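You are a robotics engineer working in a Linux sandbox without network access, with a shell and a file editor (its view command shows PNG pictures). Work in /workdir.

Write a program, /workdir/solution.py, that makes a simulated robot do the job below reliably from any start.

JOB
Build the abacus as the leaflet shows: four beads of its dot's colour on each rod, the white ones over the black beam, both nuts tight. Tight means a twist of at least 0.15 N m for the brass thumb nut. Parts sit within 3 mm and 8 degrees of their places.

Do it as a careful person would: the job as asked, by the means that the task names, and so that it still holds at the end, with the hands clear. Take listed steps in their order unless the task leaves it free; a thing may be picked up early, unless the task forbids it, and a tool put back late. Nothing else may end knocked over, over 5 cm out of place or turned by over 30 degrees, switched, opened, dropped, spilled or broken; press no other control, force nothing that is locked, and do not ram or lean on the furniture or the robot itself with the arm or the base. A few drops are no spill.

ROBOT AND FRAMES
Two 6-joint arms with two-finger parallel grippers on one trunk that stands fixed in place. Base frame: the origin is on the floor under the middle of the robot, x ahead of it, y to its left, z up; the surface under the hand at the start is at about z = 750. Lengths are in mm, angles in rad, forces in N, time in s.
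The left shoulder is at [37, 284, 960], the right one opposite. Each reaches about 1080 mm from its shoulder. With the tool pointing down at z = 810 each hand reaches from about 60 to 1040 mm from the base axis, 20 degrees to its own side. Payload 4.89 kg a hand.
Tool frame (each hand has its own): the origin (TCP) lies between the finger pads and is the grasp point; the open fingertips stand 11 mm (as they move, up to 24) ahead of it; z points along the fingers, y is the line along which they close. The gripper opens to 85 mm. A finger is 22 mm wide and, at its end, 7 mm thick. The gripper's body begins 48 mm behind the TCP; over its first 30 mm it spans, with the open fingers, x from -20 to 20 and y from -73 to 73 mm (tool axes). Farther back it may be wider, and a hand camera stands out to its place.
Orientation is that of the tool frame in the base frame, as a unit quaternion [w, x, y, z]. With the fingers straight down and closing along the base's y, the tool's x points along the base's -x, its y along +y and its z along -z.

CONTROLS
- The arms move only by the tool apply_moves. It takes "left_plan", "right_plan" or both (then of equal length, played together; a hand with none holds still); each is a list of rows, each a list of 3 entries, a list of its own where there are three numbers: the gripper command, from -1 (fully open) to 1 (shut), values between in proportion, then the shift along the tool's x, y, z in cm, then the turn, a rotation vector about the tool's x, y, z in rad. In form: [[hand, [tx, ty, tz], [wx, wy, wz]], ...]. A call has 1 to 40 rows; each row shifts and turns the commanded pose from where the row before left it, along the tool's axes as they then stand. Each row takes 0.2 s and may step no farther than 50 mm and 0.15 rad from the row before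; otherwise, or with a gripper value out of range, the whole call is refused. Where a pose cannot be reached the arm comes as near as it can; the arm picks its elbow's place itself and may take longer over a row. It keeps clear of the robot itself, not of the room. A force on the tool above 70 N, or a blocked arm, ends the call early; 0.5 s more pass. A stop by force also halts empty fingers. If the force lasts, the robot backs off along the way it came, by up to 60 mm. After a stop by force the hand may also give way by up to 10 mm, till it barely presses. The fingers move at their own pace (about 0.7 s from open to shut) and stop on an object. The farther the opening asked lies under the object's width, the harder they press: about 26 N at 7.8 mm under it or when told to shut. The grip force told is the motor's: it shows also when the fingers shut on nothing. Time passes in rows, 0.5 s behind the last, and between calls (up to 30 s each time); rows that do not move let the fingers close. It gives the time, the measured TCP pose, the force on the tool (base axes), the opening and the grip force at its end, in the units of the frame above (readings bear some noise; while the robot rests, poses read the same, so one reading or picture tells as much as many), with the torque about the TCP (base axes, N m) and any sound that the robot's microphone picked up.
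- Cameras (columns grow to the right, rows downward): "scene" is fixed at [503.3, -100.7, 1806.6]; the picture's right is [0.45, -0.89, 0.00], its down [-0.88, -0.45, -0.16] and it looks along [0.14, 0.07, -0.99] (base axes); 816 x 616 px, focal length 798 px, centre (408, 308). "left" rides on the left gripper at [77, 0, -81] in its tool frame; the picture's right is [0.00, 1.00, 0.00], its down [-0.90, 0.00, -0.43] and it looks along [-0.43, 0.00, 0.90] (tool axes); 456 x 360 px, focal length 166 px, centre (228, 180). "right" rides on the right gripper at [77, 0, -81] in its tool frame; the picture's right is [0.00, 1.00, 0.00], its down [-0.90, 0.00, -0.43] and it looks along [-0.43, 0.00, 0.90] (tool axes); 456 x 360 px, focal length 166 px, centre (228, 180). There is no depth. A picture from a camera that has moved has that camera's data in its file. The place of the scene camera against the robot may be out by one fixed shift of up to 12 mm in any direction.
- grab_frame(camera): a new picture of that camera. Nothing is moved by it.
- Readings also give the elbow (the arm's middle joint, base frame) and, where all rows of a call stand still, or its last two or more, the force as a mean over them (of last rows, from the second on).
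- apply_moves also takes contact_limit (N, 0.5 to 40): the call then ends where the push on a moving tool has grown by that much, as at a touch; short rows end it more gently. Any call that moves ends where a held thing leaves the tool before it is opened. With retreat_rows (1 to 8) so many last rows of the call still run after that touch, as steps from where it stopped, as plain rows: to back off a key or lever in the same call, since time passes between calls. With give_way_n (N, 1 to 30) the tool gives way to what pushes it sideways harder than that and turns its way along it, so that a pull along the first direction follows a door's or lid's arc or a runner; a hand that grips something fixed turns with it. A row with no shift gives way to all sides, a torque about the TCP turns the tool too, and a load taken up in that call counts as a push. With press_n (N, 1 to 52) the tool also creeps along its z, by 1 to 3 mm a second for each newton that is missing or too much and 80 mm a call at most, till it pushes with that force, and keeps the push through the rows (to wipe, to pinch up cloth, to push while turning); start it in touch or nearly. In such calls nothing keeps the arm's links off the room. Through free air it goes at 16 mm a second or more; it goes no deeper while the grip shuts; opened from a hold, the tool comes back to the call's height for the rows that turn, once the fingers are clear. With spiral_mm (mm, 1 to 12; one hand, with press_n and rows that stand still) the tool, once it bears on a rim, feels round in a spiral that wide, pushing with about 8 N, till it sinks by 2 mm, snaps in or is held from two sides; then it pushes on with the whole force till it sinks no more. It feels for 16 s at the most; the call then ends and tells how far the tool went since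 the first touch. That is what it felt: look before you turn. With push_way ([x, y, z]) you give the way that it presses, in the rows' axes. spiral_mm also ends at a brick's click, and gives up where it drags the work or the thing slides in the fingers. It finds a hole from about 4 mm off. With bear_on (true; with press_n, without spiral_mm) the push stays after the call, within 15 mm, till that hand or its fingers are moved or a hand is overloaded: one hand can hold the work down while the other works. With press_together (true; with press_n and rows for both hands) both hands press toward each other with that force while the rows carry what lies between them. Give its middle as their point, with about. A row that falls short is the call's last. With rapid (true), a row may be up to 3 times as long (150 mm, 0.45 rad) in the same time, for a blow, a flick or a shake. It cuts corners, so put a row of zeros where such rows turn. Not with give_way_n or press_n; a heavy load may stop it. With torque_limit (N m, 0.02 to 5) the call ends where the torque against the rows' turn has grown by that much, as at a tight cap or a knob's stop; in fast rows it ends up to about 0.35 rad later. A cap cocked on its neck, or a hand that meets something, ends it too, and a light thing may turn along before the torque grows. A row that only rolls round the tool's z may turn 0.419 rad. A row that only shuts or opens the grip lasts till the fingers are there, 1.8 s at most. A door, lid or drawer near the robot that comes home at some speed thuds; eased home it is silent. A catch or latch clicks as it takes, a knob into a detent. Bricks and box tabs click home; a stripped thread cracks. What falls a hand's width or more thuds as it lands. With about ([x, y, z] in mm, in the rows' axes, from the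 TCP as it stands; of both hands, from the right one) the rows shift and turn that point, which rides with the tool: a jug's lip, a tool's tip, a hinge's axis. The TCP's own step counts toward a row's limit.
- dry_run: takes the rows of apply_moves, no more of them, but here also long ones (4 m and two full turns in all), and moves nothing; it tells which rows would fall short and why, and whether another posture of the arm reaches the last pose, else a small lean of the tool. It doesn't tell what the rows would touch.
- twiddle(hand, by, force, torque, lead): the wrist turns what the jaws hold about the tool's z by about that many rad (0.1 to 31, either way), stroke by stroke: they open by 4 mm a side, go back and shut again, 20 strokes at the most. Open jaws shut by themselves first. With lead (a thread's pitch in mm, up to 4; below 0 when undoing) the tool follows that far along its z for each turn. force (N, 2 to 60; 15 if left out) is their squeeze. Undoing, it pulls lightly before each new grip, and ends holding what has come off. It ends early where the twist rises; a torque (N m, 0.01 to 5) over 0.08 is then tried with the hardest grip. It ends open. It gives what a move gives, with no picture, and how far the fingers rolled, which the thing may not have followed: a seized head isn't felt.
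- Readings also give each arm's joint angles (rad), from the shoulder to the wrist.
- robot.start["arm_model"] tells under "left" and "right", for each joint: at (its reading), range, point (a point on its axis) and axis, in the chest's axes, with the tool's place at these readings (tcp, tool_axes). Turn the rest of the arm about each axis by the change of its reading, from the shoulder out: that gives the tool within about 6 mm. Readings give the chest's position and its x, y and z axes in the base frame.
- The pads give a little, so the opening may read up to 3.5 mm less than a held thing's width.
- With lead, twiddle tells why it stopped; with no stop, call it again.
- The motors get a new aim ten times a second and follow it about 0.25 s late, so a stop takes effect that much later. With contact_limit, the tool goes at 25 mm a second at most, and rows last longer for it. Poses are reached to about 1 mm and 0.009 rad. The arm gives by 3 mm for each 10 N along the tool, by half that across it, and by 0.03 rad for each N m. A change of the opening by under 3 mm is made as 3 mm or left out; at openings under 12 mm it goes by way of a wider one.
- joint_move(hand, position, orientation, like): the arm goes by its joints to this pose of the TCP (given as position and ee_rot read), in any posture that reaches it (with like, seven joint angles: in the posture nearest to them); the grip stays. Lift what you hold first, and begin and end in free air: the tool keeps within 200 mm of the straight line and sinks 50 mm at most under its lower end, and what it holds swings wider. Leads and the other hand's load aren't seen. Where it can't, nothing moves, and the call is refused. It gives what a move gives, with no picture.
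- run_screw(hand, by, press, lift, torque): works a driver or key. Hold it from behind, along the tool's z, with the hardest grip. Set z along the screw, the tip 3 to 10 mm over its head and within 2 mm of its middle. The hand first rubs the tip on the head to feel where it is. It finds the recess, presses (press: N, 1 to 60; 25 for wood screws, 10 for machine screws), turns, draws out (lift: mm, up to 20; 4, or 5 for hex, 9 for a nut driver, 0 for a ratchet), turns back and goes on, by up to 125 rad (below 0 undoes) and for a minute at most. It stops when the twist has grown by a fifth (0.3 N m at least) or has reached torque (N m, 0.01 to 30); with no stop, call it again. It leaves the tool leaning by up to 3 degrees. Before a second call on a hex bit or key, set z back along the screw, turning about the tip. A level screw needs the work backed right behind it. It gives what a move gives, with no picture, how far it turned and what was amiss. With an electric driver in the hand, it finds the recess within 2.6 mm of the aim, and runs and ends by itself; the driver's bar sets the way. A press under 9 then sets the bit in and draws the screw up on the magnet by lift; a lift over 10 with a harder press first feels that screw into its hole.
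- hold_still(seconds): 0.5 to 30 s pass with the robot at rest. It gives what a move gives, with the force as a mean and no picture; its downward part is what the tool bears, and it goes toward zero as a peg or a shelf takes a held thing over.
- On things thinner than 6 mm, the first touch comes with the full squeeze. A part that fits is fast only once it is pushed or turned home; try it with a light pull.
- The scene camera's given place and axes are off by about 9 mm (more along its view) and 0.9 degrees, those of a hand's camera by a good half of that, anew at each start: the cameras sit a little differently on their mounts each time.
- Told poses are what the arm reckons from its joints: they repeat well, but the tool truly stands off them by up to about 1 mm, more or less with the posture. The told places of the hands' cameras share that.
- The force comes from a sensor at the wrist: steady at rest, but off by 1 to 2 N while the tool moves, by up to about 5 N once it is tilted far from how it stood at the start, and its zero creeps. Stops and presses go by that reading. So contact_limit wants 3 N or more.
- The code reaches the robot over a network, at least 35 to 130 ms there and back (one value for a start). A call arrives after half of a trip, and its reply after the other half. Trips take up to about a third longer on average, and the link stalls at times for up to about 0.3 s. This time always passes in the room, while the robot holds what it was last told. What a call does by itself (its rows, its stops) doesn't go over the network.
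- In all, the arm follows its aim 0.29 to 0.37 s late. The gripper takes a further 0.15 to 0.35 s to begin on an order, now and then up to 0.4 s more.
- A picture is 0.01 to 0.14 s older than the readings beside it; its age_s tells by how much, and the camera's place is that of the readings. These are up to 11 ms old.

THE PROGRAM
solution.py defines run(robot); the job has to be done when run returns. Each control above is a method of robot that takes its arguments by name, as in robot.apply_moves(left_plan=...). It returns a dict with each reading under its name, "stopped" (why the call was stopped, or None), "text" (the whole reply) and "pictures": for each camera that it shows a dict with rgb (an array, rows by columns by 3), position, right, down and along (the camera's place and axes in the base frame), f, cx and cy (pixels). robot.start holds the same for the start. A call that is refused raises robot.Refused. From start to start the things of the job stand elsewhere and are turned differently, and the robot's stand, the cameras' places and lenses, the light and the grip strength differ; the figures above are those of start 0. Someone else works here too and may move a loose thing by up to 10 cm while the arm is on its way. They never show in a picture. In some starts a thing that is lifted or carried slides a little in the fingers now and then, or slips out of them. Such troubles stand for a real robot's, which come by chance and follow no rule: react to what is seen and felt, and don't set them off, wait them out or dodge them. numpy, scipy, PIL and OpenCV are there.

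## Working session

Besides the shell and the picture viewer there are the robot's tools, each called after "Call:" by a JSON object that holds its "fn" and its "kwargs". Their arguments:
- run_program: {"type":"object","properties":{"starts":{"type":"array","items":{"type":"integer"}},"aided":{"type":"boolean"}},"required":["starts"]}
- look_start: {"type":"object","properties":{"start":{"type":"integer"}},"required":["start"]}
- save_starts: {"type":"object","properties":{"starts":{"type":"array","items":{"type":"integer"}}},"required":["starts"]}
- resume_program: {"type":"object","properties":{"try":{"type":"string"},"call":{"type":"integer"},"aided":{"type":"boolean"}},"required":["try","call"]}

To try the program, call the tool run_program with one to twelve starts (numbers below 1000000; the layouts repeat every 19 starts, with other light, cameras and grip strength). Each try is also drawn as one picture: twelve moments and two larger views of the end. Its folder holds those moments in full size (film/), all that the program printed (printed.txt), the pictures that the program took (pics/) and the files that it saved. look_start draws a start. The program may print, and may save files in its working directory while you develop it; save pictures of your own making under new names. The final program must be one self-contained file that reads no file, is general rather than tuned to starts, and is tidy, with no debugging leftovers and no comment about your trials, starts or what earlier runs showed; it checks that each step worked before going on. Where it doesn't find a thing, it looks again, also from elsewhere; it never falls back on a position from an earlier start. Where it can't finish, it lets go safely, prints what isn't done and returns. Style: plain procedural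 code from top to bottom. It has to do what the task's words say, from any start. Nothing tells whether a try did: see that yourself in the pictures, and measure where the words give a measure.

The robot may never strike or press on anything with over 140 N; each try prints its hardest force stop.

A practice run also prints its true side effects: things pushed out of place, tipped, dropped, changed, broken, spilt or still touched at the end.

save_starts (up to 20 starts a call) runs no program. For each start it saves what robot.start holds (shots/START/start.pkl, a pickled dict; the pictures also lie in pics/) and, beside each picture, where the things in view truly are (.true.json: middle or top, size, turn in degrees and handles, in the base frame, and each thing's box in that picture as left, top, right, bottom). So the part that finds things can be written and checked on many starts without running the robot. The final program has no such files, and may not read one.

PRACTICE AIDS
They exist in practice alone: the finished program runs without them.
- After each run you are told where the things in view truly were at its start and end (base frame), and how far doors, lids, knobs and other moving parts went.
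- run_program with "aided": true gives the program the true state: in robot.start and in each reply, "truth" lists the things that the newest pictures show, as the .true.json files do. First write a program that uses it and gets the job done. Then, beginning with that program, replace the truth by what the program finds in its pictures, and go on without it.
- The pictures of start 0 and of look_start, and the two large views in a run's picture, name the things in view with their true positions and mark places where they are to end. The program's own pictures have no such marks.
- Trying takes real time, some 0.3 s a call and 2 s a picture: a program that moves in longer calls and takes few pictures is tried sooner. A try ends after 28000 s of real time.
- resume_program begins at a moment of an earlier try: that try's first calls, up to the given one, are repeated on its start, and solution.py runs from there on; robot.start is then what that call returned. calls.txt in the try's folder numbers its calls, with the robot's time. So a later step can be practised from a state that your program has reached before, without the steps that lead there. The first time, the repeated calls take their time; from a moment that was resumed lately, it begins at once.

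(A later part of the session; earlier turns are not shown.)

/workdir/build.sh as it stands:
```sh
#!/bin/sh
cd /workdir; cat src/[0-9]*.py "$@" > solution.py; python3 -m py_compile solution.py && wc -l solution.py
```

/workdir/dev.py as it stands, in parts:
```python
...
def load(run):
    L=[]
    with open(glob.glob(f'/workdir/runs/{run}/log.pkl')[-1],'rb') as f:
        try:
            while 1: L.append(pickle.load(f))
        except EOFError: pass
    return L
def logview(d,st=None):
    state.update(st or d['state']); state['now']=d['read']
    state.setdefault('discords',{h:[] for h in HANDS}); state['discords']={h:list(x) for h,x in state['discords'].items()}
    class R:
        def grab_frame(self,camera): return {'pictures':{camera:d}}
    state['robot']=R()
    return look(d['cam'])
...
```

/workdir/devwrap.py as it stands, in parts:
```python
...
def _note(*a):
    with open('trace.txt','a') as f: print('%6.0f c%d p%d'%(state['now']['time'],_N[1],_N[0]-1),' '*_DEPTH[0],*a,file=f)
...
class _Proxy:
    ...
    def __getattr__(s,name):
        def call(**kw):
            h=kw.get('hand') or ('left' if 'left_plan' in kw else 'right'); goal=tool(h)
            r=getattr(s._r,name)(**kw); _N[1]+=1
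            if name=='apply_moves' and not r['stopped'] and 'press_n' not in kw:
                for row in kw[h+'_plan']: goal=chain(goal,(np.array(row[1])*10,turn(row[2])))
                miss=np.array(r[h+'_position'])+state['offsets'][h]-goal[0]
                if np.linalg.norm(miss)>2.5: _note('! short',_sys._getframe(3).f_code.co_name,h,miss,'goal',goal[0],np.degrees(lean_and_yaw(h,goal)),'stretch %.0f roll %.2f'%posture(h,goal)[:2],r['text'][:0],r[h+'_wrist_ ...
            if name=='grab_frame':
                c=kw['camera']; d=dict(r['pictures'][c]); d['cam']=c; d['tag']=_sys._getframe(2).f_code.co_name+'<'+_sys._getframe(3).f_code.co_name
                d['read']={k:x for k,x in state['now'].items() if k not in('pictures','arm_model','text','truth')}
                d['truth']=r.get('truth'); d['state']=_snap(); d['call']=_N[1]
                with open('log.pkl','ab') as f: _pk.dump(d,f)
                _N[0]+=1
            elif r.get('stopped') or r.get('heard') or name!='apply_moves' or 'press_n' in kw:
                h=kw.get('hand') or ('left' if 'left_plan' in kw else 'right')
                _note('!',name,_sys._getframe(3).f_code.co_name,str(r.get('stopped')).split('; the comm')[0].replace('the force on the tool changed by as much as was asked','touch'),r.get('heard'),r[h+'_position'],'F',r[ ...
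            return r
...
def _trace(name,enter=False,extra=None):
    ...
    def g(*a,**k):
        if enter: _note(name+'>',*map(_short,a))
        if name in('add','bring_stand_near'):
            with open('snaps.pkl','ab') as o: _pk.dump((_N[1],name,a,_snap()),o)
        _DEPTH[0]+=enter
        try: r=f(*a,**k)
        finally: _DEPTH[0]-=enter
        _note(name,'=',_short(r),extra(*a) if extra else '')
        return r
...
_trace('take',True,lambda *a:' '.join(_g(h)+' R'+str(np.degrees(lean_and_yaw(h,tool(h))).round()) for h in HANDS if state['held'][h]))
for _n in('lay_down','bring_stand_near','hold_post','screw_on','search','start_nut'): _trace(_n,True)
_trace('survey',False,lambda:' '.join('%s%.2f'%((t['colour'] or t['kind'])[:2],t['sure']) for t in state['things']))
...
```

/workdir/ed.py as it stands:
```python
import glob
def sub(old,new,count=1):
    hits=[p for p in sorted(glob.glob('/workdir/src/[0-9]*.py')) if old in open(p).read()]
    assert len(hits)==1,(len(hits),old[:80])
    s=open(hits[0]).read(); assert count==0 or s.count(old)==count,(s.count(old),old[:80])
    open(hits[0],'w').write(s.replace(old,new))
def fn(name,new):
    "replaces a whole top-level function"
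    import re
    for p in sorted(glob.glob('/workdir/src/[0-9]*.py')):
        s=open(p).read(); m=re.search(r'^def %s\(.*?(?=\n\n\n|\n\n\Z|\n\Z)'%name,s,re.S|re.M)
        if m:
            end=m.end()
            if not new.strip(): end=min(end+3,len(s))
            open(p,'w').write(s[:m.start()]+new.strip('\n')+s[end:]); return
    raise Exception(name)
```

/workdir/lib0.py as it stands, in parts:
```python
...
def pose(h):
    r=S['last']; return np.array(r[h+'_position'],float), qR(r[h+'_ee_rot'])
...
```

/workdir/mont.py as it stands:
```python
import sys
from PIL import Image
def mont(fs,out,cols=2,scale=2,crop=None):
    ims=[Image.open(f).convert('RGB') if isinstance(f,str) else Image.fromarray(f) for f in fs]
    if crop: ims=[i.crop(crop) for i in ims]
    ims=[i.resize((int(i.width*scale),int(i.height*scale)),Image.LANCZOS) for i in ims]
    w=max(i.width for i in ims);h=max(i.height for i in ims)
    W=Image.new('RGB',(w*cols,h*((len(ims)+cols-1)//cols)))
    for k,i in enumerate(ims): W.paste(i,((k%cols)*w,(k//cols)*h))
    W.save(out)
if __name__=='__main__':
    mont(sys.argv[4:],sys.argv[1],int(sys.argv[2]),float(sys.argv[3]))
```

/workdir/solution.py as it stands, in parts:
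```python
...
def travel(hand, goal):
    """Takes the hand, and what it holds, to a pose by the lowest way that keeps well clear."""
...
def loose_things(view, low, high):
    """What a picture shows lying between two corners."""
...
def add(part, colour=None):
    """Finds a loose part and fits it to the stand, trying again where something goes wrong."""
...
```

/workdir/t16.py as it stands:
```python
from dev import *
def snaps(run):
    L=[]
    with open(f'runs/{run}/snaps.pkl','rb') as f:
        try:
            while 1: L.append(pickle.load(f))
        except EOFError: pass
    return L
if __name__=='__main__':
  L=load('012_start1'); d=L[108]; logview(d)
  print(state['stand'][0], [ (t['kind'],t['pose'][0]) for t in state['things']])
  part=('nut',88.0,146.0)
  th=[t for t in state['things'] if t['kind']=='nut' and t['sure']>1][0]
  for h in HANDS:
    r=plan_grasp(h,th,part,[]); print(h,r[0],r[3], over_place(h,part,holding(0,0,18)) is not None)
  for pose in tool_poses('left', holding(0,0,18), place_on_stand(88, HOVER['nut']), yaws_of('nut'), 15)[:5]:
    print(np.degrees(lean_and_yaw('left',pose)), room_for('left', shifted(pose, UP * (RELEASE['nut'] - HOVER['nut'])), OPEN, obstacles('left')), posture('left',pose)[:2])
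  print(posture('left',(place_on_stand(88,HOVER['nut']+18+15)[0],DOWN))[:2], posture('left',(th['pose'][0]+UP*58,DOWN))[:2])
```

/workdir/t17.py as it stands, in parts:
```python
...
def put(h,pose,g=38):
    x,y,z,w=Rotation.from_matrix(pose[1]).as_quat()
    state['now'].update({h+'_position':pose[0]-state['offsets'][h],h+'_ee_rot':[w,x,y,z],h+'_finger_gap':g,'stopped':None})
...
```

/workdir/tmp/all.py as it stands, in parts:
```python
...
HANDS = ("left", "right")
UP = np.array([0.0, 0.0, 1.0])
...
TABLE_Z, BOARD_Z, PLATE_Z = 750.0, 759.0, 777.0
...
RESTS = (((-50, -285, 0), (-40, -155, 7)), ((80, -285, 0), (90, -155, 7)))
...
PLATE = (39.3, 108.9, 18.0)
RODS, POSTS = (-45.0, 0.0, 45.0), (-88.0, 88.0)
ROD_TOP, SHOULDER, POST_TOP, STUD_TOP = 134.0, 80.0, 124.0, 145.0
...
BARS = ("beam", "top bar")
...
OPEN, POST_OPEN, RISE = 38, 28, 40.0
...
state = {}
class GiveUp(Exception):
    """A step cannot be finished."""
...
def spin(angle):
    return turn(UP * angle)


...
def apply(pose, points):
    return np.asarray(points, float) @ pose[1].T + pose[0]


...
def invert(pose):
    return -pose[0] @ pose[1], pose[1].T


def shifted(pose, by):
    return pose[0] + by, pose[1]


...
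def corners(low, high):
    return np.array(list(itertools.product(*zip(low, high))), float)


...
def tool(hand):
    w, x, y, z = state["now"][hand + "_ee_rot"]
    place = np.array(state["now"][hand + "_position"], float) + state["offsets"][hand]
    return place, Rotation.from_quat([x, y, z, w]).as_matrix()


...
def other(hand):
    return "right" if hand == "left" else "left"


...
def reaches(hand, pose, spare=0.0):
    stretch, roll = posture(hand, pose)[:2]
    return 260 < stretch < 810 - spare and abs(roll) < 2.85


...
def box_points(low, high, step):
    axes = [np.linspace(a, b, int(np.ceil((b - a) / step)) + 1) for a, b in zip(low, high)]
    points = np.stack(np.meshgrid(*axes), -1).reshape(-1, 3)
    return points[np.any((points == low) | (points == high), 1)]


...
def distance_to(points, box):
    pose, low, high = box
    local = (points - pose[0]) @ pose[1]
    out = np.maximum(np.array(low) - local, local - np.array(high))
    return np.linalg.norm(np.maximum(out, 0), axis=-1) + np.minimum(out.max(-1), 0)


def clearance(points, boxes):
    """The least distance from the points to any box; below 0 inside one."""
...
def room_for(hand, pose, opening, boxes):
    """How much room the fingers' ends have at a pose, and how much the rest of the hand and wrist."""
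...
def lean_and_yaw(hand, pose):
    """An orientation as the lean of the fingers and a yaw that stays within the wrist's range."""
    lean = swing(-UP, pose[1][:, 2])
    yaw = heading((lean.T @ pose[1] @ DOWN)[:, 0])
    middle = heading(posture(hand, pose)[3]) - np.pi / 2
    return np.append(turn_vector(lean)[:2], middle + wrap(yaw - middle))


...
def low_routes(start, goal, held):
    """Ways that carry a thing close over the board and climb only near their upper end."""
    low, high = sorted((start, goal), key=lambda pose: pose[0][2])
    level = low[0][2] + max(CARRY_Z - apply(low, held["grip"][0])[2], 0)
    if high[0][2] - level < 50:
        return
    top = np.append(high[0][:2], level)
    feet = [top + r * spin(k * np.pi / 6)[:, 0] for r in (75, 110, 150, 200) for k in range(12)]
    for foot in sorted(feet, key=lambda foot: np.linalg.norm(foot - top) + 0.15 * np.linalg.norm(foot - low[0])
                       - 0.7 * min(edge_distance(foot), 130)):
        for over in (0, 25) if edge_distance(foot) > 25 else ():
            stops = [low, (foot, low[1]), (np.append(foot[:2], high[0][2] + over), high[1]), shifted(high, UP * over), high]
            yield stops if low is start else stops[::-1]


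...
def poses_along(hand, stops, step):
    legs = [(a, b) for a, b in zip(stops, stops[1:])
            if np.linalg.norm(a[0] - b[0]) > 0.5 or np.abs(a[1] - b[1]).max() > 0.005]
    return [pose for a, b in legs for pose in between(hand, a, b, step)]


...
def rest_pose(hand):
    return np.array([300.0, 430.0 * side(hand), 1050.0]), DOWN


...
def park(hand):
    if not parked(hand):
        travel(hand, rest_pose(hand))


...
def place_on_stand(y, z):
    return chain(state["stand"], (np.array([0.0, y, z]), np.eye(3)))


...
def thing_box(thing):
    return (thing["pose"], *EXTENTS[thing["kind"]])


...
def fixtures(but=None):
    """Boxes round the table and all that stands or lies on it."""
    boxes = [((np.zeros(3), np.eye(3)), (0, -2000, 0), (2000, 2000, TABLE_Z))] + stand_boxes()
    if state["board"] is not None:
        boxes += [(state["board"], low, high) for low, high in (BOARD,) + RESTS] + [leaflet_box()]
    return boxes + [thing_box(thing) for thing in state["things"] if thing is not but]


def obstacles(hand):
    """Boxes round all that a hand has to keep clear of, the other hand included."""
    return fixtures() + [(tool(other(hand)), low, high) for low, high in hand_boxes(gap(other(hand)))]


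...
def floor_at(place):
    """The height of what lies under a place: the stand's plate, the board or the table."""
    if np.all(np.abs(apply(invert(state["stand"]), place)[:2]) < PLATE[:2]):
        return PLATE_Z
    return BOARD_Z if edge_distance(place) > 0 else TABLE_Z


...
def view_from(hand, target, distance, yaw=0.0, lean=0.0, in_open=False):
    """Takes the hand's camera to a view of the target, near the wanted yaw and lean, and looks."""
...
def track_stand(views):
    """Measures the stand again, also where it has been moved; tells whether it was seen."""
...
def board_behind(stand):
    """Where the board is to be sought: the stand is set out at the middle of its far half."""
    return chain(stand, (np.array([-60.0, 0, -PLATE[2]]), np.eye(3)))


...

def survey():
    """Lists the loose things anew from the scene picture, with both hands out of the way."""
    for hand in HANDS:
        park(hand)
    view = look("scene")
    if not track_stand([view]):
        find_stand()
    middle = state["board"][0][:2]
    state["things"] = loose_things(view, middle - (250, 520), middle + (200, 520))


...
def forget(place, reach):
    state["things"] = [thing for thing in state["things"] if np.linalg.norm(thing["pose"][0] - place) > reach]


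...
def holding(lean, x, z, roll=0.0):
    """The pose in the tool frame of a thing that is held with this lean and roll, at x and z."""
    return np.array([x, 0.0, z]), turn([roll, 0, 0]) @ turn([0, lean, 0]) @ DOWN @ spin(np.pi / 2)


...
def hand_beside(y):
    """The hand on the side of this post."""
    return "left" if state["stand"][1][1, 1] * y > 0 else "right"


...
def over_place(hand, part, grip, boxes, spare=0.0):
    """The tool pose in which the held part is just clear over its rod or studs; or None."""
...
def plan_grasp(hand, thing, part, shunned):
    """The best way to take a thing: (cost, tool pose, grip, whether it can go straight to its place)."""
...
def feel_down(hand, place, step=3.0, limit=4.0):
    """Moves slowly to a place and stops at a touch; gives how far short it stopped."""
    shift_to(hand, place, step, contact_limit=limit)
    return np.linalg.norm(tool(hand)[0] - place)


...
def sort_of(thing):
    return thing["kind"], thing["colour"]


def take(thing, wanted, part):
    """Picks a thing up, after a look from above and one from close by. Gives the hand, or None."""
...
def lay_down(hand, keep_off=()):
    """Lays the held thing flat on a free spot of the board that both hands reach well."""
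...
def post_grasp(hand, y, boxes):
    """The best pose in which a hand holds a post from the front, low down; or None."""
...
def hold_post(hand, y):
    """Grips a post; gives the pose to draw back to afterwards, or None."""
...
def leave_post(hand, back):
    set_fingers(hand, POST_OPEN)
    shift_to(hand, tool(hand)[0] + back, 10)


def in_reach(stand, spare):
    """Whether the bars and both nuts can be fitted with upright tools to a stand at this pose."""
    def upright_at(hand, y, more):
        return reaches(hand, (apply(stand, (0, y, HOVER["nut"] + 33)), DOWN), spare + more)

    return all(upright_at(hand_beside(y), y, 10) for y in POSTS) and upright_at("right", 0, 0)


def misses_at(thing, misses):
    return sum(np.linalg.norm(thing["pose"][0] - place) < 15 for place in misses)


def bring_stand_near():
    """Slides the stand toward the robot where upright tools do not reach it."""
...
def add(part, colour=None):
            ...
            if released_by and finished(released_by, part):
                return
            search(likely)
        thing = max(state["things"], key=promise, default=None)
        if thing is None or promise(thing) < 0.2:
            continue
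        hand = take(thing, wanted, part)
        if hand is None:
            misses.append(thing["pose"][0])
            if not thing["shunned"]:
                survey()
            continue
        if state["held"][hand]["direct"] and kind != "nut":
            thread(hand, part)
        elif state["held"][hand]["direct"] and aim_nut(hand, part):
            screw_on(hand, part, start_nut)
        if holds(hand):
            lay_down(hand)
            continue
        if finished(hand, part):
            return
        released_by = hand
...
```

```bash
cd /workdir && cat > t18.py <<'E'
import sys; args=sys.argv[1:]; sys.argv=sys.argv[:1]
from t17 import *
for run,k in zip(args[::2],args[1::2]):
    call,name,a,st=[s for s in snaps(run) if s[1]=='add'][int(k)]
    state.update(st); state['now']={}
    for h in HANDS: put(h,rest_pose(h))
    part=a[0]; col=a[1] if len(a)>1 else None
    th=max([t for t in state['things'] if sort_of(t)==(part[0],col)],key=lambda t:min(t['sure'],.9))
    P={h:plan_grasp(h,th,part,[]) for h in HANDS}; h=min(HANDS,key=lambda h:P[h][0])
    cost,g,grip,direct=P[h]; print(run,part,h,{h:(round(P[h][0],2),P[h][3]) for h in HANDS},'thing on stand',apply(invert(state['stand']),th['pose'][0]),'yaw',np.degrees(lean_and_yaw(h,g)))
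    if not direct:
        for hh in HANDS: print(hh,[over_place(hh,part,holding(l,0,18),fixtures(),10) is not None for l in np.radians([0,8,-8,16,-16,25,-25,35,-35])]);
        print([(sort_of(t),apply(invert(state['stand']),t['pose'][0]).round()) for t in state['things']]); continue
    forget(th['pose'][0],0); state['held'][h]={'kind':part[0],'colour':col,'grip':grip}; put(h,shifted(g,UP*RISE),25)
    goal=over_place(h,part,grip,obstacles(h)); boxes=obstacles(h)
    for stops in list(low_routes(tool(h),goal,state['held'][h]))[:16:2]:
        print(apply(invert(state['stand']),stops[1][0]).round(),[round(min(room_for(h,p,25,boxes))) if reaches(h,p,-4) else 'X' for p in poses_along(h,stops,30)])
E
python3 t18.py 012_start0 0 012_start5 10 012_start2 16 012_start15 13
```

```text
012_start0 ('bead', -45.0, 8.0) left {'left': (np.float64(0.23), True), 'right': (np.float64(0.92), True)} thing on stand [-54.22 381.05 -19.04] yaw [-0.01  8.   -0.  ]
[-37.  17.  53.] [26, 19, 20, 21, 22, 23, 23, 6, -2, -15, -16, -4, -3, -4, -5, -3, -4, -4, -7, -11, -4, 4, 12, 12, 11, 14, 18, 7, 10, 12]
[-65. -11.  53.] [26, 19, 20, 21, 22, 23, 24, 23, 5, -12, -10, -9, -8, -7, 1, 10, 18, 13, 8, 10, 18, 23, 20, 19, 23, 30, 36, 39, 24, 8, 12]
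[-75. -48.  53.] [26, 19, 20, 21, 22, 23, 25, 21, 8, -6, -3, -2, 0, 1, 2, 5, 11, 19, 17, 12, 8, 12, 20, 24, 25, 29, 36, 44, 49, 26, 7, 12]
[-65. -86.  53.] [25, 19, 20, 21, 21, 22, 26, 15, 3, -13, -10, -10, -9, -7, -8, -9, -8, -1, 8, 18, 23, 20, 15, 13, 11, 11, 16, 23, 31, 36, 15, 9, 12]
[ 0. 27. 53.] [25, 20, 21, 22, 24, 24, 11, -16, -22, -25, -20, -17, -18, -20, -13, -9, -6, -5, -4, -2, 2, 4, 7, 9, 12, 15, 13, 15, 12]
[ -38. -113.   53.] [25, 19, 20, 21, 21, 22, 18, 9, -10, -11, -12, -8, -7, -6, -10, -15, 'X', 'X', 'X', 'X', 13, 15, 16, 16, 16, 16, 15, 15, 18, 17, 16, 2, 1, 12]
[-55.  47.  53.] [26, 20, 21, 22, 23, 24, 25, 17, 0, -10, -10, -6, 3, 4, 5, -1, 2, 11, 12, 8, 5, 11, 20, 25, 27, 30, 22, 9, 10, 12]
[-95.   7.  53.] [26, 19, 20, 22, 22, 24, 27, 30, 11, 11, 14, 19, 22, 23, 24, 30, 37, 33, 33, 37, 38, 41, 43, 48, 54, 60, 65, 45, 26, 9, 12]
012_start5 ('bead', 45.0, 40.0) right {'left': (np.float64(0.7), True), 'right': (np.float64(0.25), True)} thing on stand [-224.62  354.37  -18.98] yaw [-0.01 -0.   45.  ]
[-38. 110.  52.] [19, 19, 27, 31, 23, 24, 25, 29, 20, -5, -14, -9, -5, 1, 5, 9, 19, 24, 14, -1, 12]
[-65.  82.  52.] [19, 19, 23, 31, 23, 24, 25, 36, 24, 13, -1, 2, 10, 21, 28, 35, 47, 51, 29, 8, 12]
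[-75.  45.  52.] [18, 19, 21, 33, 23, 24, 28, 42, 42, 35, 21, 12, 12, 16, 27, 38, 44, 55, 62, 39, 17, 12]
[-65.   7.  52.] [18, 19, 22, 32, 23, 25, 30, 41, 42, 35, 27, 9, 6, 8, 7, 17, 31, 36, 48, 52, 31, 11, 12]
[-37. -20.  52.] [18, 19, 23, 29, 22, 25, 28, 40, 34, 24, 18, -3, -1, -16, -11, -5, 0, 4, 15, 22, 25, 16, 6, 12]
[ -0. 120.  52.] [21, 21, 35, 29, 23, 24, 26, 33, 4, -3, -11, -5, -8, -9, 'X', 'X', 'X', 'X', 'X', 1, 12]
[-55. 140.  52.] [20, 20, 27, 33, 24, 25, 26, 28, 26, 2, 0, 1, 3, 20, 24, 33, 47, 27, 14, 0, 12]
[-95. 100.  52.] [18, 20, 22, 33, 24, 25, 27, 41, 38, 30, 34, 37, 44, 57, 65, 73, 80, 57, 34, 10, 12]
012_start2 ('top bar', 0.0, 130.0) right {'left': (inf, False), 'right': (np.float64(1.48), True)} thing on stand [  75.34 -360.65   -8.1 ] yaw [ -4.2  -22.61  70.98]
[  4. -75.  52.] [38, 38, 38, 38, 38, 29, 7, -11, -9, -17, -13, -4, 0, 2, 8, 18, 20, 20]
[ 41. -63.  52.] [38, 38, 38, 38, 38, 24, -1, -17, -22, -16, -15, -12, -2, 15, 21, 17, 18, 20]
[-34. -67.  52.] [38, 38, 38, 38, 38, 39, 24, 2, -1, -9, -7, -9, -5, 0, 7, 14, 17, 19, 20]
[34. 67. 52.] [38, 38, 38, 38, 38, 31, 5, -9, -24, -21, -20, -15, -11, -24, -18, -10, -8, -6, 'X', 'X', 'X', 19, 20]
[-4. 75. 52.] [38, 38, 38, 38, 38, 26, 0, -8, -18, -11, -22, -13, -12, -22, -8, -10, -3, 4, 6, 'X', 18, 20, 20]
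[ 67. -34.  52.] [38, 38, 38, 38, 38, 29, 6, -11, -19, -22, -19, -5, -3, 13, 31, 'X', 'X', 16, 20]
[-41.  63.  52.] [38, 38, 38, 38, 38, 32, 9, -10, -7, -22, -13, -12, -16, -7, -6, -2, -1, 5, 12, 21, 17, 18, 20]
[   6. -110.   52.] [38, 38, 38, 38, 39, 34, 11, -11, -7, -4, -3, 4, 5, 10, 8, 18, 19, 20]
012_start15 ('bead', -45.0, 100.0) left {'left': (np.float64(5.7), False), 'right': (inf, False)} thing on stand [78.06 73.23 -9.87] yaw [   0.     -0.02 -150.  ]
left [False, True, True, True, True, True, True, True, True]
right [True, True, True, True, True, True, True, True, True]
[(('top bar', None), array([ -23., -352.,  -11.])), (('nut', None), array([ -91., -141.,   -8.])), (('bead', 'red'), array([129., 432., -19.])), (('nut', None), array([ 82., 413., -17.])), (('bead', 'yellow'), array([-238.,   11.,  -19.])), (('bead', 'white'), array([ 78.,  73., -10.])), (('bead', 'white'), array([ 76., 168., -10.])), (('bead', 'white'), array([-99., 174., -10.])), (('bead', 'white'), array([143., 489., -19.])), (('bead', 'white'), array([124., 480., -19.])), (('bead', 'white'), array([104., 477., -19.])), (('bead', 'white'), array([  16., -462.,  -19.])), (('bead', 'white'), array([ 41., 460., -19.]))]
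```

```bash
cd /workdir && ls shots | tr '\n' ' '; python3 - <<'E'
import json,numpy as np,glob
for s in range(19):
    try: T=json.load(open(f'/workdir/shots/{s}/pics/000_scene.true.json'))['things']
    except Exception as e: print(s,'none'); continue
    base=[t for t in T if 'base' in t['name'] or 'stand' in t['name']]
    if not base: print(s,[t['name'] for t in T][:30]); continue
    b=np.array(base[0]['centre']); B=[t for t in T if 'bead' in t['name']]
    print(s,b[:2],len(B),' '.join('%s(%d,%d)'%(t['name'][0],*(np.array(t['centre'])-b)[:2]) for t in B if t['centre'][0]-b[0]>-50 and abs(t['centre'][1]-b[1])<175), '| far', [(t['name'][0],round(t['centre'][0]),round(t['centre'][1])) for t in B if np.hypot(t['centre'][0]-60,abs(t['centre'][1])-420)>930])
E
```

```text
0 1 10 11 12 13 14 15 16 17 18 2 3 4 5 6 7 8 9 0 ['red abacus bead', 'yellow abacus bead', 'blue abacus bead', 'red abacus bead', 'yellow abacus bead', 'blue abacus bead', 'red abacus bead', 'yellow abacus bead', 'blue abacus bead', 'red abacus bead', 'yellow abacus bead', 'blue abacus bead', 'white abacus bead', 'white abacus bead', 'white abacus bead', 'black abacus beam']
1 ['red abacus bead', 'yellow abacus bead', 'blue abacus bead', 'red abacus bead', 'yellow abacus bead', 'blue abacus bead', 'red abacus bead', 'yellow abacus bead', 'blue abacus bead', 'red abacus bead', 'yellow abacus bead', 'blue abacus bead', 'white abacus bead', 'white abacus bead', 'white abacus bead', 'black abacus beam']
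2 ['red abacus bead', 'yellow abacus bead', 'blue abacus bead', 'red abacus bead', 'yellow abacus bead', 'blue abacus bead', 'red abacus bead', 'yellow abacus bead', 'blue abacus bead', 'red abacus bead', 'yellow abacus bead', 'blue abacus bead', 'white abacus bead', 'white abacus bead', 'white abacus bead', 'black abacus beam']
3 ['red abacus bead', 'yellow abacus bead', 'blue abacus bead', 'red abacus bead', 'yellow abacus bead', 'blue abacus bead', 'red abacus bead', 'yellow abacus bead', 'blue abacus bead', 'red abacus bead', 'yellow abacus bead', 'blue abacus bead', 'white abacus bead', 'white abacus bead', 'white abacus bead', 'black abacus beam']
4 ['red abacus bead', 'yellow abacus bead', 'blue abacus bead', 'red abacus bead', 'yellow abacus bead', 'blue abacus bead', 'red abacus bead', 'yellow abacus bead', 'blue abacus bead', 'red abacus bead', 'yellow abacus bead', 'blue abacus bead', 'white abacus bead', 'white abacus bead', 'white abacus bead', 'black abacus beam']
5 ['red abacus bead', 'yellow abacus bead', 'blue abacus bead', 'red abacus bead', 'yellow abacus bead', 'blue abacus bead', 'red abacus bead', 'yellow abacus bead', 'blue abacus bead', 'red abacus bead', 'yellow abacus bead', 'blue abacus bead', 'white abacus bead', 'white abacus bead', 'white abacus bead', 'black abacus beam']
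6 ['red abacus bead', 'yellow abacus bead', 'blue abacus bead', 'red abacus bead', 'yellow abacus bead', 'blue abacus bead', 'red abacus bead', 'yellow abacus bead', 'blue abacus bead', 'red abacus bead', 'yellow abacus bead', 'blue abacus bead', 'white abacus bead', 'white abacus bead', 'white abacus bead', 'black abacus beam']
7 ['red abacus bead', 'yellow abacus bead', 'blue abacus bead', 'red abacus bead', 'yellow abacus bead', 'blue abacus bead', 'red abacus bead', 'yellow abacus bead', 'blue abacus bead', 'red abacus bead', 'yellow abacus bead', 'blue abacus bead', 'white abacus bead', 'white abacus bead', 'white abacus bead', 'black abacus beam']
8 ['red abacus bead', 'yellow abacus bead', 'blue abacus bead', 'red abacus bead', 'yellow abacus bead', 'blue abacus bead', 'red abacus bead', 'yellow abacus bead', 'blue abacus bead', 'red abacus bead', 'yellow abacus bead', 'blue abacus bead', 'white abacus bead', 'white abacus bead', 'white abacus bead', 'black abacus beam']
9 ['red abacus bead', 'yellow abacus bead', 'blue abacus bead', 'red abacus bead', 'yellow abacus bead', 'blue abacus bead', 'red abacus bead', 'yellow abacus bead', 'blue abacus bead', 'red abacus bead', 'yellow abacus bead', 'blue abacus bead', 'white abacus bead', 'white abacus bead', 'white abacus bead', 'black abacus beam']
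10 ['red abacus bead', 'yellow abacus bead', 'blue abacus bead', 'red abacus bead', 'yellow abacus bead', 'blue abacus bead', 'red abacus bead', 'yellow abacus bead', 'blue abacus bead', 'red abacus bead', 'yellow abacus bead', 'blue abacus bead', 'white abacus bead', 'white abacus bead', 'white abacus bead', 'black abacus beam']
11 ['red abacus bead', 'yellow abacus bead', 'blue abacus bead', 'red abacus bead', 'yellow abacus bead', 'blue abacus bead', 'red abacus bead', 'yellow abacus bead', 'blue abacus bead', 'red abacus bead', 'yellow abacus bead', 'blue abacus bead', 'white abacus bead', 'white abacus bead', 'white abacus bead', 'black abacus beam']
12 ['red abacus bead', 'yellow abacus bead', 'blue abacus bead', 'red abacus bead', 'yellow abacus bead', 'blue abacus bead', 'red abacus bead', 'yellow abacus bead', 'blue abacus bead', 'red abacus bead', 'yellow abacus bead', 'blue abacus bead', 'white abacus bead', 'white abacus bead', 'white abacus bead', 'black abacus beam']
13 ['red abacus bead', 'yellow abacus bead', 'blue abacus bead', 'red abacus bead', 'yellow abacus bead', 'blue abacus bead', 'red abacus bead', 'yellow abacus bead', 'blue abacus bead', 'red abacus bead', 'yellow abacus bead', 'blue abacus bead', 'white abacus bead', 'white abacus bead', 'white abacus bead', 'black abacus beam']
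14 ['red abacus bead', 'yellow abacus bead', 'blue abacus bead', 'red abacus bead', 'yellow abacus bead', 'blue abacus bead', 'red abacus bead', 'yellow abacus bead', 'blue abacus bead', 'red abacus bead', 'yellow abacus bead', 'blue abacus bead', 'white abacus bead', 'white abacus bead', 'white abacus bead', 'black abacus beam']
15 ['red abacus bead', 'yellow abacus bead', 'blue abacus bead', 'red abacus bead', 'yellow abacus bead', 'blue abacus bead', 'red abacus bead', 'yellow abacus bead', 'blue abacus bead', 'red abacus bead', 'yellow abacus bead', 'blue abacus bead', 'white abacus bead', 'white abacus bead', 'white abacus bead', 'black abacus beam']
16 ['red abacus bead', 'yellow abacus bead', 'blue abacus bead', 'red abacus bead', 'yellow abacus bead', 'blue abacus bead', 'red abacus bead', 'yellow abacus bead', 'blue abacus bead', 'red abacus bead', 'yellow abacus bead', 'blue abacus bead', 'white abacus bead', 'white abacus bead', 'white abacus bead', 'black abacus beam']
17 ['red abacus bead', 'yellow abacus bead', 'blue abacus bead', 'red abacus bead', 'yellow abacus bead', 'blue abacus bead', 'red abacus bead', 'yellow abacus bead', 'blue abacus bead', 'red abacus bead', 'yellow abacus bead', 'blue abacus bead', 'white abacus bead', 'white abacus bead', 'white abacus bead', 'black abacus beam']
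18 ['red abacus bead', 'yellow abacus bead', 'blue abacus bead', 'red abacus bead', 'yellow abacus bead', 'blue abacus bead', 'red abacus bead', 'yellow abacus bead', 'blue abacus bead', 'red abacus bead', 'yellow abacus bead', 'blue abacus bead', 'white abacus bead', 'white abacus bead', 'white abacus bead', 'black abacus beam']
```

```bash
cd /workdir && python3 - <<'E'
from ed import *
sub('for r in (75, 110, 150, 200) for k','for r in (75, 110, 150, 200, 260) for k')
E
cat > t19.py <<'E'
import sys; args=sys.argv[1:]; sys.argv=sys.argv[:1]
from t17 import *
BASE={0:(760,-70),10:(760,-70),1:(860,-120),2:(910,-70),3:(760,-20),18:(760,-20),4:(910,30),5:(860,-120),6:(810,-20),14:(810,-20),15:(810,-20),7:(760,-120),8:(810,30),9:(910,80),11:(860,80),12:(710,-120),13:(860,-70),16:(710,30),17:(860,-20)}
st0=snaps('012_start0')[0][3]
def setup(s):
    state.update(pickle.loads(pickle.dumps(st0))); state['now']={}; state['tight']=set()
    for h in HANDS: put(h,rest_pose(h))
    T=json.load(open(f'/workdir/shots/{s}/pics/000_scene.true.json'))['things']
    state['stand']=(np.array([*BASE[s],PLATE_Z]),np.eye(3)); state['board']=board_behind(state['stand'])
    state['things']=[{'kind':'bead','colour':t['name'].split()[0],'pose':(np.array(t['centre'],float),np.eye(3)),'sure':1} for t in T if 'bead' in t['name']]
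    state['things']+=[{'kind':'beam','colour':None,'pose':(np.array(t['centre'],float),spin(np.radians(t['yaw'])+np.pi/2)),'sure':1} for t in T if 'beam' in t['name']]
if __name__=='__main__':
  for s in map(int,args) if args else range(19):
    setup(s); o=[]
    for th in state['things']:
        if th['kind']!='bead': continue
        rel=apply(invert(state['stand']),th['pose'][0])
        if rel[0]>-60:
            part=('bead',0.0,8.0)
            P={h:plan_grasp(h,th,part,[]) for h in HANDS}; h=min(HANDS,key=lambda h:P[h][0])
            if P[h][0]>1 or abs(rel[1])<170: o.append('%s(%d,%d)%s%.1f'%(th['colour'][0],rel[0],rel[1],h[0],P[h][0]))
    print(s,BASE[s],in_reach(state['stand'],3),*o)
E
python3 t19.py
```

```text
0 (760, -70) True y(93,44)r0.4 w(29,154)l0.3
1 (860, -120) False r(-50,163)r0.0
2 (910, -70) False y(45,152)l1.1 w(97,153)l1.2
3 (760, -20) True w(102,33)l0.7
4 (910, 30) False w(63,146)l1.1
5 (860, -120) False y(-23,151)r0.5 w(84,138)l1.1 w(86,90)linf
6 (810, -20) True y(68,163)l0.0 r(-56,153)l0.0 w(93,88)l0.4
7 (760, -120) True y(5,151)l0.6 w(72,63)r0.9
8 (810, 30) True w(35,165)l0.1 w(81,-4)l0.9
9 (910, 80) False y(99,168)l0.6 w(83,46)linf
10 (760, -70) True y(96,108)l0.1 b(-54,144)r0.1 w(27,155)l0.2
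11 (860, 80) False y(97,83)l0.5 w(90,145)l0.2 w(9,165)l0.1
12 (710, -120) True y(97,130)l0.0 w(-9,150)l0.6 w(73,59)r0.7
13 (860, -70) False w(-6,162)l0.6 w(85,99)l2.4
14 (810, -20) True w(67,153)l0.0
15 (810, -20) True w(76,167)l0.0 w(78,73)l0.7
16 (710, 30) True y(82,74)l0.2 w(59,156)l0.0
17 (860, -20) False r(-49,163)l0.2 w(67,62)linf w(9,165)l0.4
18 (760, -20) True b(-36,141)l0.6 w(75,120)l0.1 w(69,8)l1.2
```

```bash
cd /workdir && python3 - <<'E'
from ed import *
sub('''for thing in state["things"] if thing is not but]''','''for thing in state["things"]
                    if but is None or np.linalg.norm(thing["pose"][0] - but["pose"][0]) > 6]''')
sub('''    """Boxes round the table and all that stands or lies on it."""''','''    """Boxes round the table and all that stands or lies on it, but for one thing."""''')
fn('bring_stand_near','''
def can_take(thing, stand):
    """Whether a hand could grasp a thing if the stand stood at this pose."""
    actual, state["stand"] = state["stand"], stand
    feasible = any(plan_grasp(hand, thing, None, [])[1] is not None for hand in HANDS)
    state["stand"] = actual
    return feasible


def frame_distance(thing, stand):
    """How far a thing lies from the row of rods and posts."""
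    return distance_to(thing["pose"][0], (stand, (0, POSTS[0], -30), (0, POSTS[1], STUD_TOP)))


def plan_slide(things, hemmed):
    """The best shift of the stand and the things that lie in its way; or None."""
    plate = box_points((-PLATE[0], -PLATE[1], -PLATE[2] + 3), (PLATE[0], PLATE[1], 0), 10)
    options = []
    for shift in itertools.product(range(0, -211, -15), range(-105, 106, 15), (0,)):
        shift = np.array(shift, float)
        stand = shifted(state["stand"], shift)
        if not in_reach(stand, 12) or min(map(edge_distance, apply(stand, corners(-np.array(PLATE), PLATE)))) < 5:
            continue
        swept = np.vstack([apply(state["stand"], plate) + shift * t for t in np.arange(1, 7) / 6])
        if clearance(swept, [(state["board"], *rest) for rest in RESTS]) < 8:
            continue
        blocking = [thing for thing in things if clearance(swept, [thing_box(thing)]) < 10]
        cost = np.linalg.norm(shift) + sum(300 if thing["kind"] in BARS else 40 for thing in blocking)
        for thing in things:
            if thing["kind"] in BARS or thing["pose"][0][0] > stand[0][0]:
                cost += 2 * max((105 if thing["kind"] in BARS else 140) - frame_distance(thing, stand), 0)
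        options.append((cost, shift, blocking))
    for _, shift, blocking in sorted(options, key=lambda option: option[0])[:60:1 if hemmed is None else 3]:
        if hemmed is None or can_take(hemmed, shifted(state["stand"], shift)):
            return shift, blocking
    return None


def slide_stand(hemmed=None):
    """Slides the stand to where upright tools reach it, and away from a thing that it hems in.
    What lies in its way is laid aside first. Tells whether the stand is then well placed."""
    misses = []
    for attempt in range(16):
        if in_reach(state["stand"], 3) and (hemmed is None or can_take(hemmed, state["stand"])):
            return True
        plan = plan_slide([thing for thing in state["things"] if thing["sure"] - 0.15 * misses_at(thing, misses) > 0.4], hemmed)
        if plan is None:
            break
        shift, blocking = plan
        if blocking:
            hand = take(blocking[0], sort_of(blocking[0]), None)
            if hand:
                lay_down(hand, [(shifted(state["stand"], shift * t), (-150, -130, -20), (130, 130, 20)) for t in (0, 1)])
            else:
                misses.append(blocking[0]["pose"][0])
                survey()
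            continue
        y = min(POSTS, key=lambda y: np.linalg.norm(place_on_stand(y, 0)[0] - state["roots"][hand_beside(y)])
                + 1000 * (post_grasp(hand_beside(y), y, fixtures()) is None))
        hand = hand_beside(y)
        park(other(hand))
        back = hold_post(hand, y)
        if back is not None:
            start = tool(hand)[0]
            feel_down(hand, start + shift, 4.0, 8.0)
            state["stand"] = shifted(state["stand"], (tool(hand)[0] - start) * (1, 1, 0))
            leave_post(hand, back)
            view = view_from(hand, state["stand"][0], 250, 0, 0.6)
        if back is None or not (view and track_stand([view])):
            survey()
    return False
''')
sub('''    survey()
    bring_stand_near()
''','''    survey()
    if not slide_stand():
        raise GiveUp("the stand cannot be brought within reach")
''')
sub('''            misses.append(thing["pose"][0])
            if not thing["shunned"]:
''','''            misses.append(thing["pose"][0])
            if (sort_of(thing) == wanted and misses_at(thing, misses) == 2 and frame_distance(thing, state["stand"]) < 170
                    and floor_at(thing["pose"][0]) != PLATE_Z):
                slide_stand(thing)
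            if not thing["shunned"]:
''')
E
sed -i "s/bring_stand_near/slide_stand/g" devwrap.py
cat > t20.py <<'E'
import sys; a2=sys.argv[1:]; sys.argv=sys.argv[:1]
from t19 import *
for s in map(int,a2) if a2 else range(19):
    setup(s); o=[]
    state['things']=[t for t in state['things'] if t['colour'] in('white',None)]
    state['fitted']=[('bead',y,8.+16*k) for y in RODS for k in range(4)]
    t0=time.time()
    if not in_reach(state['stand'],3):
        sh,bl=plan_slide(state['things'],None); o.append('slide %s %s post %s'%(sh[:2],[(b['colour'] or b['kind']) for b in bl],[post_grasp(hand_beside(y),y,fixtures()) is not None for y in POSTS])); state['stand']=shifted(state['stand'],sh)
        for b in bl: forget(b['pose'][0],1)
    for th in sorted(state['things'],key=lambda t:t['kind']=='bead'):
        rel=apply(invert(state['stand']),th['pose'][0]); part=('bead',0.0,100.0) if th['kind']=='bead' else ('beam',0.,86.)
        P={h:plan_grasp(h,th,part,[]) for h in HANDS}; h=min(HANDS,key=lambda h:P[h][0])
        o.append('%s(%d,%d)%s%.1f'%((th['colour'] or 'B')[0],rel[0],rel[1],h[0],P[h][0]))
        if P[h][1] is None: r=plan_slide(state['things'],th); o.append(str(r and r[0]))
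        if th['kind']=='beam': forget(th['pose'][0],1); state['fitted'].append(part)
    print(s,BASE[s],*o,round(time.time()-t0))
E
python3 t20.py
```

```text
0 (760, -70) B(-40,-185)r0.0 w(-138,7)l0.0 w(-5,208)l0.0 w(29,154)l0.5 2
1 (860, -120) slide [-75.  15.] [] post [True, True] B(35,-200)r0.0 w(-36,150)l0.5 w(75,224)l0.2 w(85,279)l0.2 3
2 (910, -70) slide [-90.  15.] [] post [True, True] B(50,-200)r0.0 w(-53,146)r0.4 w(101,267)l0.2 w(187,138)l1.1 3
3 (760, -20) B(-40,-185)r0.0 w(-130,77)l0.0 w(11,272)l0.0 w(102,33)l1.1 2
4 (910, 30) slide [-105.  -15.] ['white'] post [True, True] B(90,-161)r0.0 w(116,297)l0.0 w(168,161)l0.4 2
5 (860, -120) slide [-60.  30.] [] post [True, True] B(54,-198)r0.0 w(-58,188)r0.0 w(144,108)l1.1 w(146,60)l1.1 3
6 (810, -20) B(-40,-185)r0.0 w(-91,68)r0.0 w(19,235)l0.0 w(93,88)l0.4 1
7 (760, -120) B(10,-178)r0.4 w(-89,125)r0.0 w(72,63)r1.6 w(94,171)l0.2 2
8 (810, 30) B(-40,-185)l0.3 w(-100,75)l0.0 w(35,165)l0.2 w(81,-4)linf [-45. -60.   0.] 2
9 (910, 80) slide [-180.    0.] ['white'] post [True, True] B(140,-185)r0.0 w(210,298)l0.0 w(263,46)l0.8 2
10 (760, -70) B(-40,-185)r0.0 w(-111,165)r0.0 w(11,282)l0.0 w(27,155)l0.5 2
11 (860, 80) slide [-105.  -15.] [] post [True, True] B(65,-170)r0.0 w(-6,180)l0.2 w(195,160)l0.2 w(114,180)l0.0 3
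12 (710, -120) B(-40,-185)r0.0 w(-69,38)l0.3 w(-9,150)l0.6 w(73,59)r1.2 3
13 (860, -70) slide [-120.  -30.] [] post [True, True] B(80,-155)r0.0 w(69,207)l0.0 w(114,192)l0.0 w(205,129)l0.7 2
14 (810, -20) B(-40,-185)r0.0 w(-76,75)r0.2 w(11,282)l0.0 w(67,153)l0.0 1
15 (810, -20) B(-40,-185)r0.0 w(-99,173)l0.0 w(76,167)l0.0 w(78,73)l1.7 1
16 (710, 30) B(-40,-185)l0.0 w(-83,-12)l0.1 w(15,222)l0.0 w(59,156)l0.0 1
17 (860, -20) slide [-105.  -15.] [] post [True, True] B(65,-170)r0.0 w(-13,152)l0.6 w(172,77)l0.5 w(114,180)l0.0 3
18 (760, -20) B(-40,-185)r0.0 w(-98,18)r0.0 w(75,120)l0.1 w(69,8)r2.0 2
```

```bash
cd /workdir && python3 - <<'E'
s=open('devwrap.py').read()
s=s.replace("'search','start_nut'): _trace(_n,True)","'search','start_nut','grip_nut'): _trace(_n,True)\n_trace('nut_on_stud')\n_travel=travel\ndef travel(h,g):\n    r=_travel(h,g)\n    if not r: _note('travel FAILED',_sys._getframe(1).f_code.co_name,h,tool(h)[0],g[0])\n    return r")
s=s.replace("if np.linalg.norm(miss)>2.5:","if np.linalg.norm(miss)>(2.5 if 'travel' not in _sys._getframe(3).f_code.co_name else 8):")
open('devwrap.py','w').write(s)
E
./build.sh devwrap.py && python3 -m pyflakes solution.py 2>/dev/null | head; python3 - <<'E'
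import ast,builtins,sys
src=open('/workdir/solution.py').read(); t=ast.parse(src)
defined=set(dir(builtins))
for n in ast.walk(t):
    if isinstance(n,(ast.FunctionDef,ast.ClassDef)): defined.add(n.name)
    if isinstance(n,ast.Name) and isinstance(n.ctx,ast.Store): defined.add(n.id)
    if isinstance(n,ast.arg): defined.add(n.arg)
    if isinstance(n,ast.alias): defined.add((n.asname or n.name).split('.')[0])
    if isinstance(n,ast.ExceptHandler) and n.name: defined.add(n.name)
print({n.id for n in ast.walk(t) if isinstance(n,ast.Name) and n.id not in defined})
E
cat > t21.py <<'E'
from dev import *
# re-run the survey / search logic on logged pictures
for run,idx in (('012_start15',99),('012_start2',95),('012_start1',20)):
    L=load(run); d=[x for x in L[:idx+1] if x['cam']=='scene'][-1]; v=logview(d); m=state['board'][0][:2]; t0=time.time()
    T=loose_things(v,m-(250,520),m+(200,520)); print(run,round(time.time()-t0,1),' '.join('%s%.2f'%((t['colour'] or t['kind'])[:2],t['sure']) for t in T))
    C=[x for x in L[:idx] if x['tag'].startswith('view_from<check')]
    for d in C[::4]:
        v=logview(d); t0=time.time(); c=state['stand'][0][:2]
        T=loose_things(v,c-170,c+170,True); print('  plate',round(time.time()-t0,1),[(sort_of(t),round(t['sure'],2),apply(invert(state['stand']),t['pose'][0]).round()) for t in T])
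E
python3 t21.py
```

```text
1750 solution.py
set()
012_start15 1.4 re0.33 nu0.51 nu0.66 wh0.10 wh0.22 wh0.30 wh0.19 wh0.25
  plate 0.9 []
  plate 1.2 []
  plate 1.9 []
  plate 1.7 []
  plate 1.9 []
012_start2 4.2 to0.89 nu1.03 nu1.02 nu0.47 wh0.13 wh0.26
  plate 1.2 []
  plate 1.4 []
  plate 1.5 []
  plate 1.6 []
  plate 1.5 []
012_start1 5.4 be0.89 to1.01 bl1.25 bl1.26 bl1.24 bl1.22 ye1.28 re1.27 re1.24 ye1.13 re0.79 re1.17 ye1.17 re0.29 nu0.77 ye1.15 nu0.92 nu0.52 wh0.97 wh1.04 wh1.01 wh0.03 wh0.10 wh0.30
```

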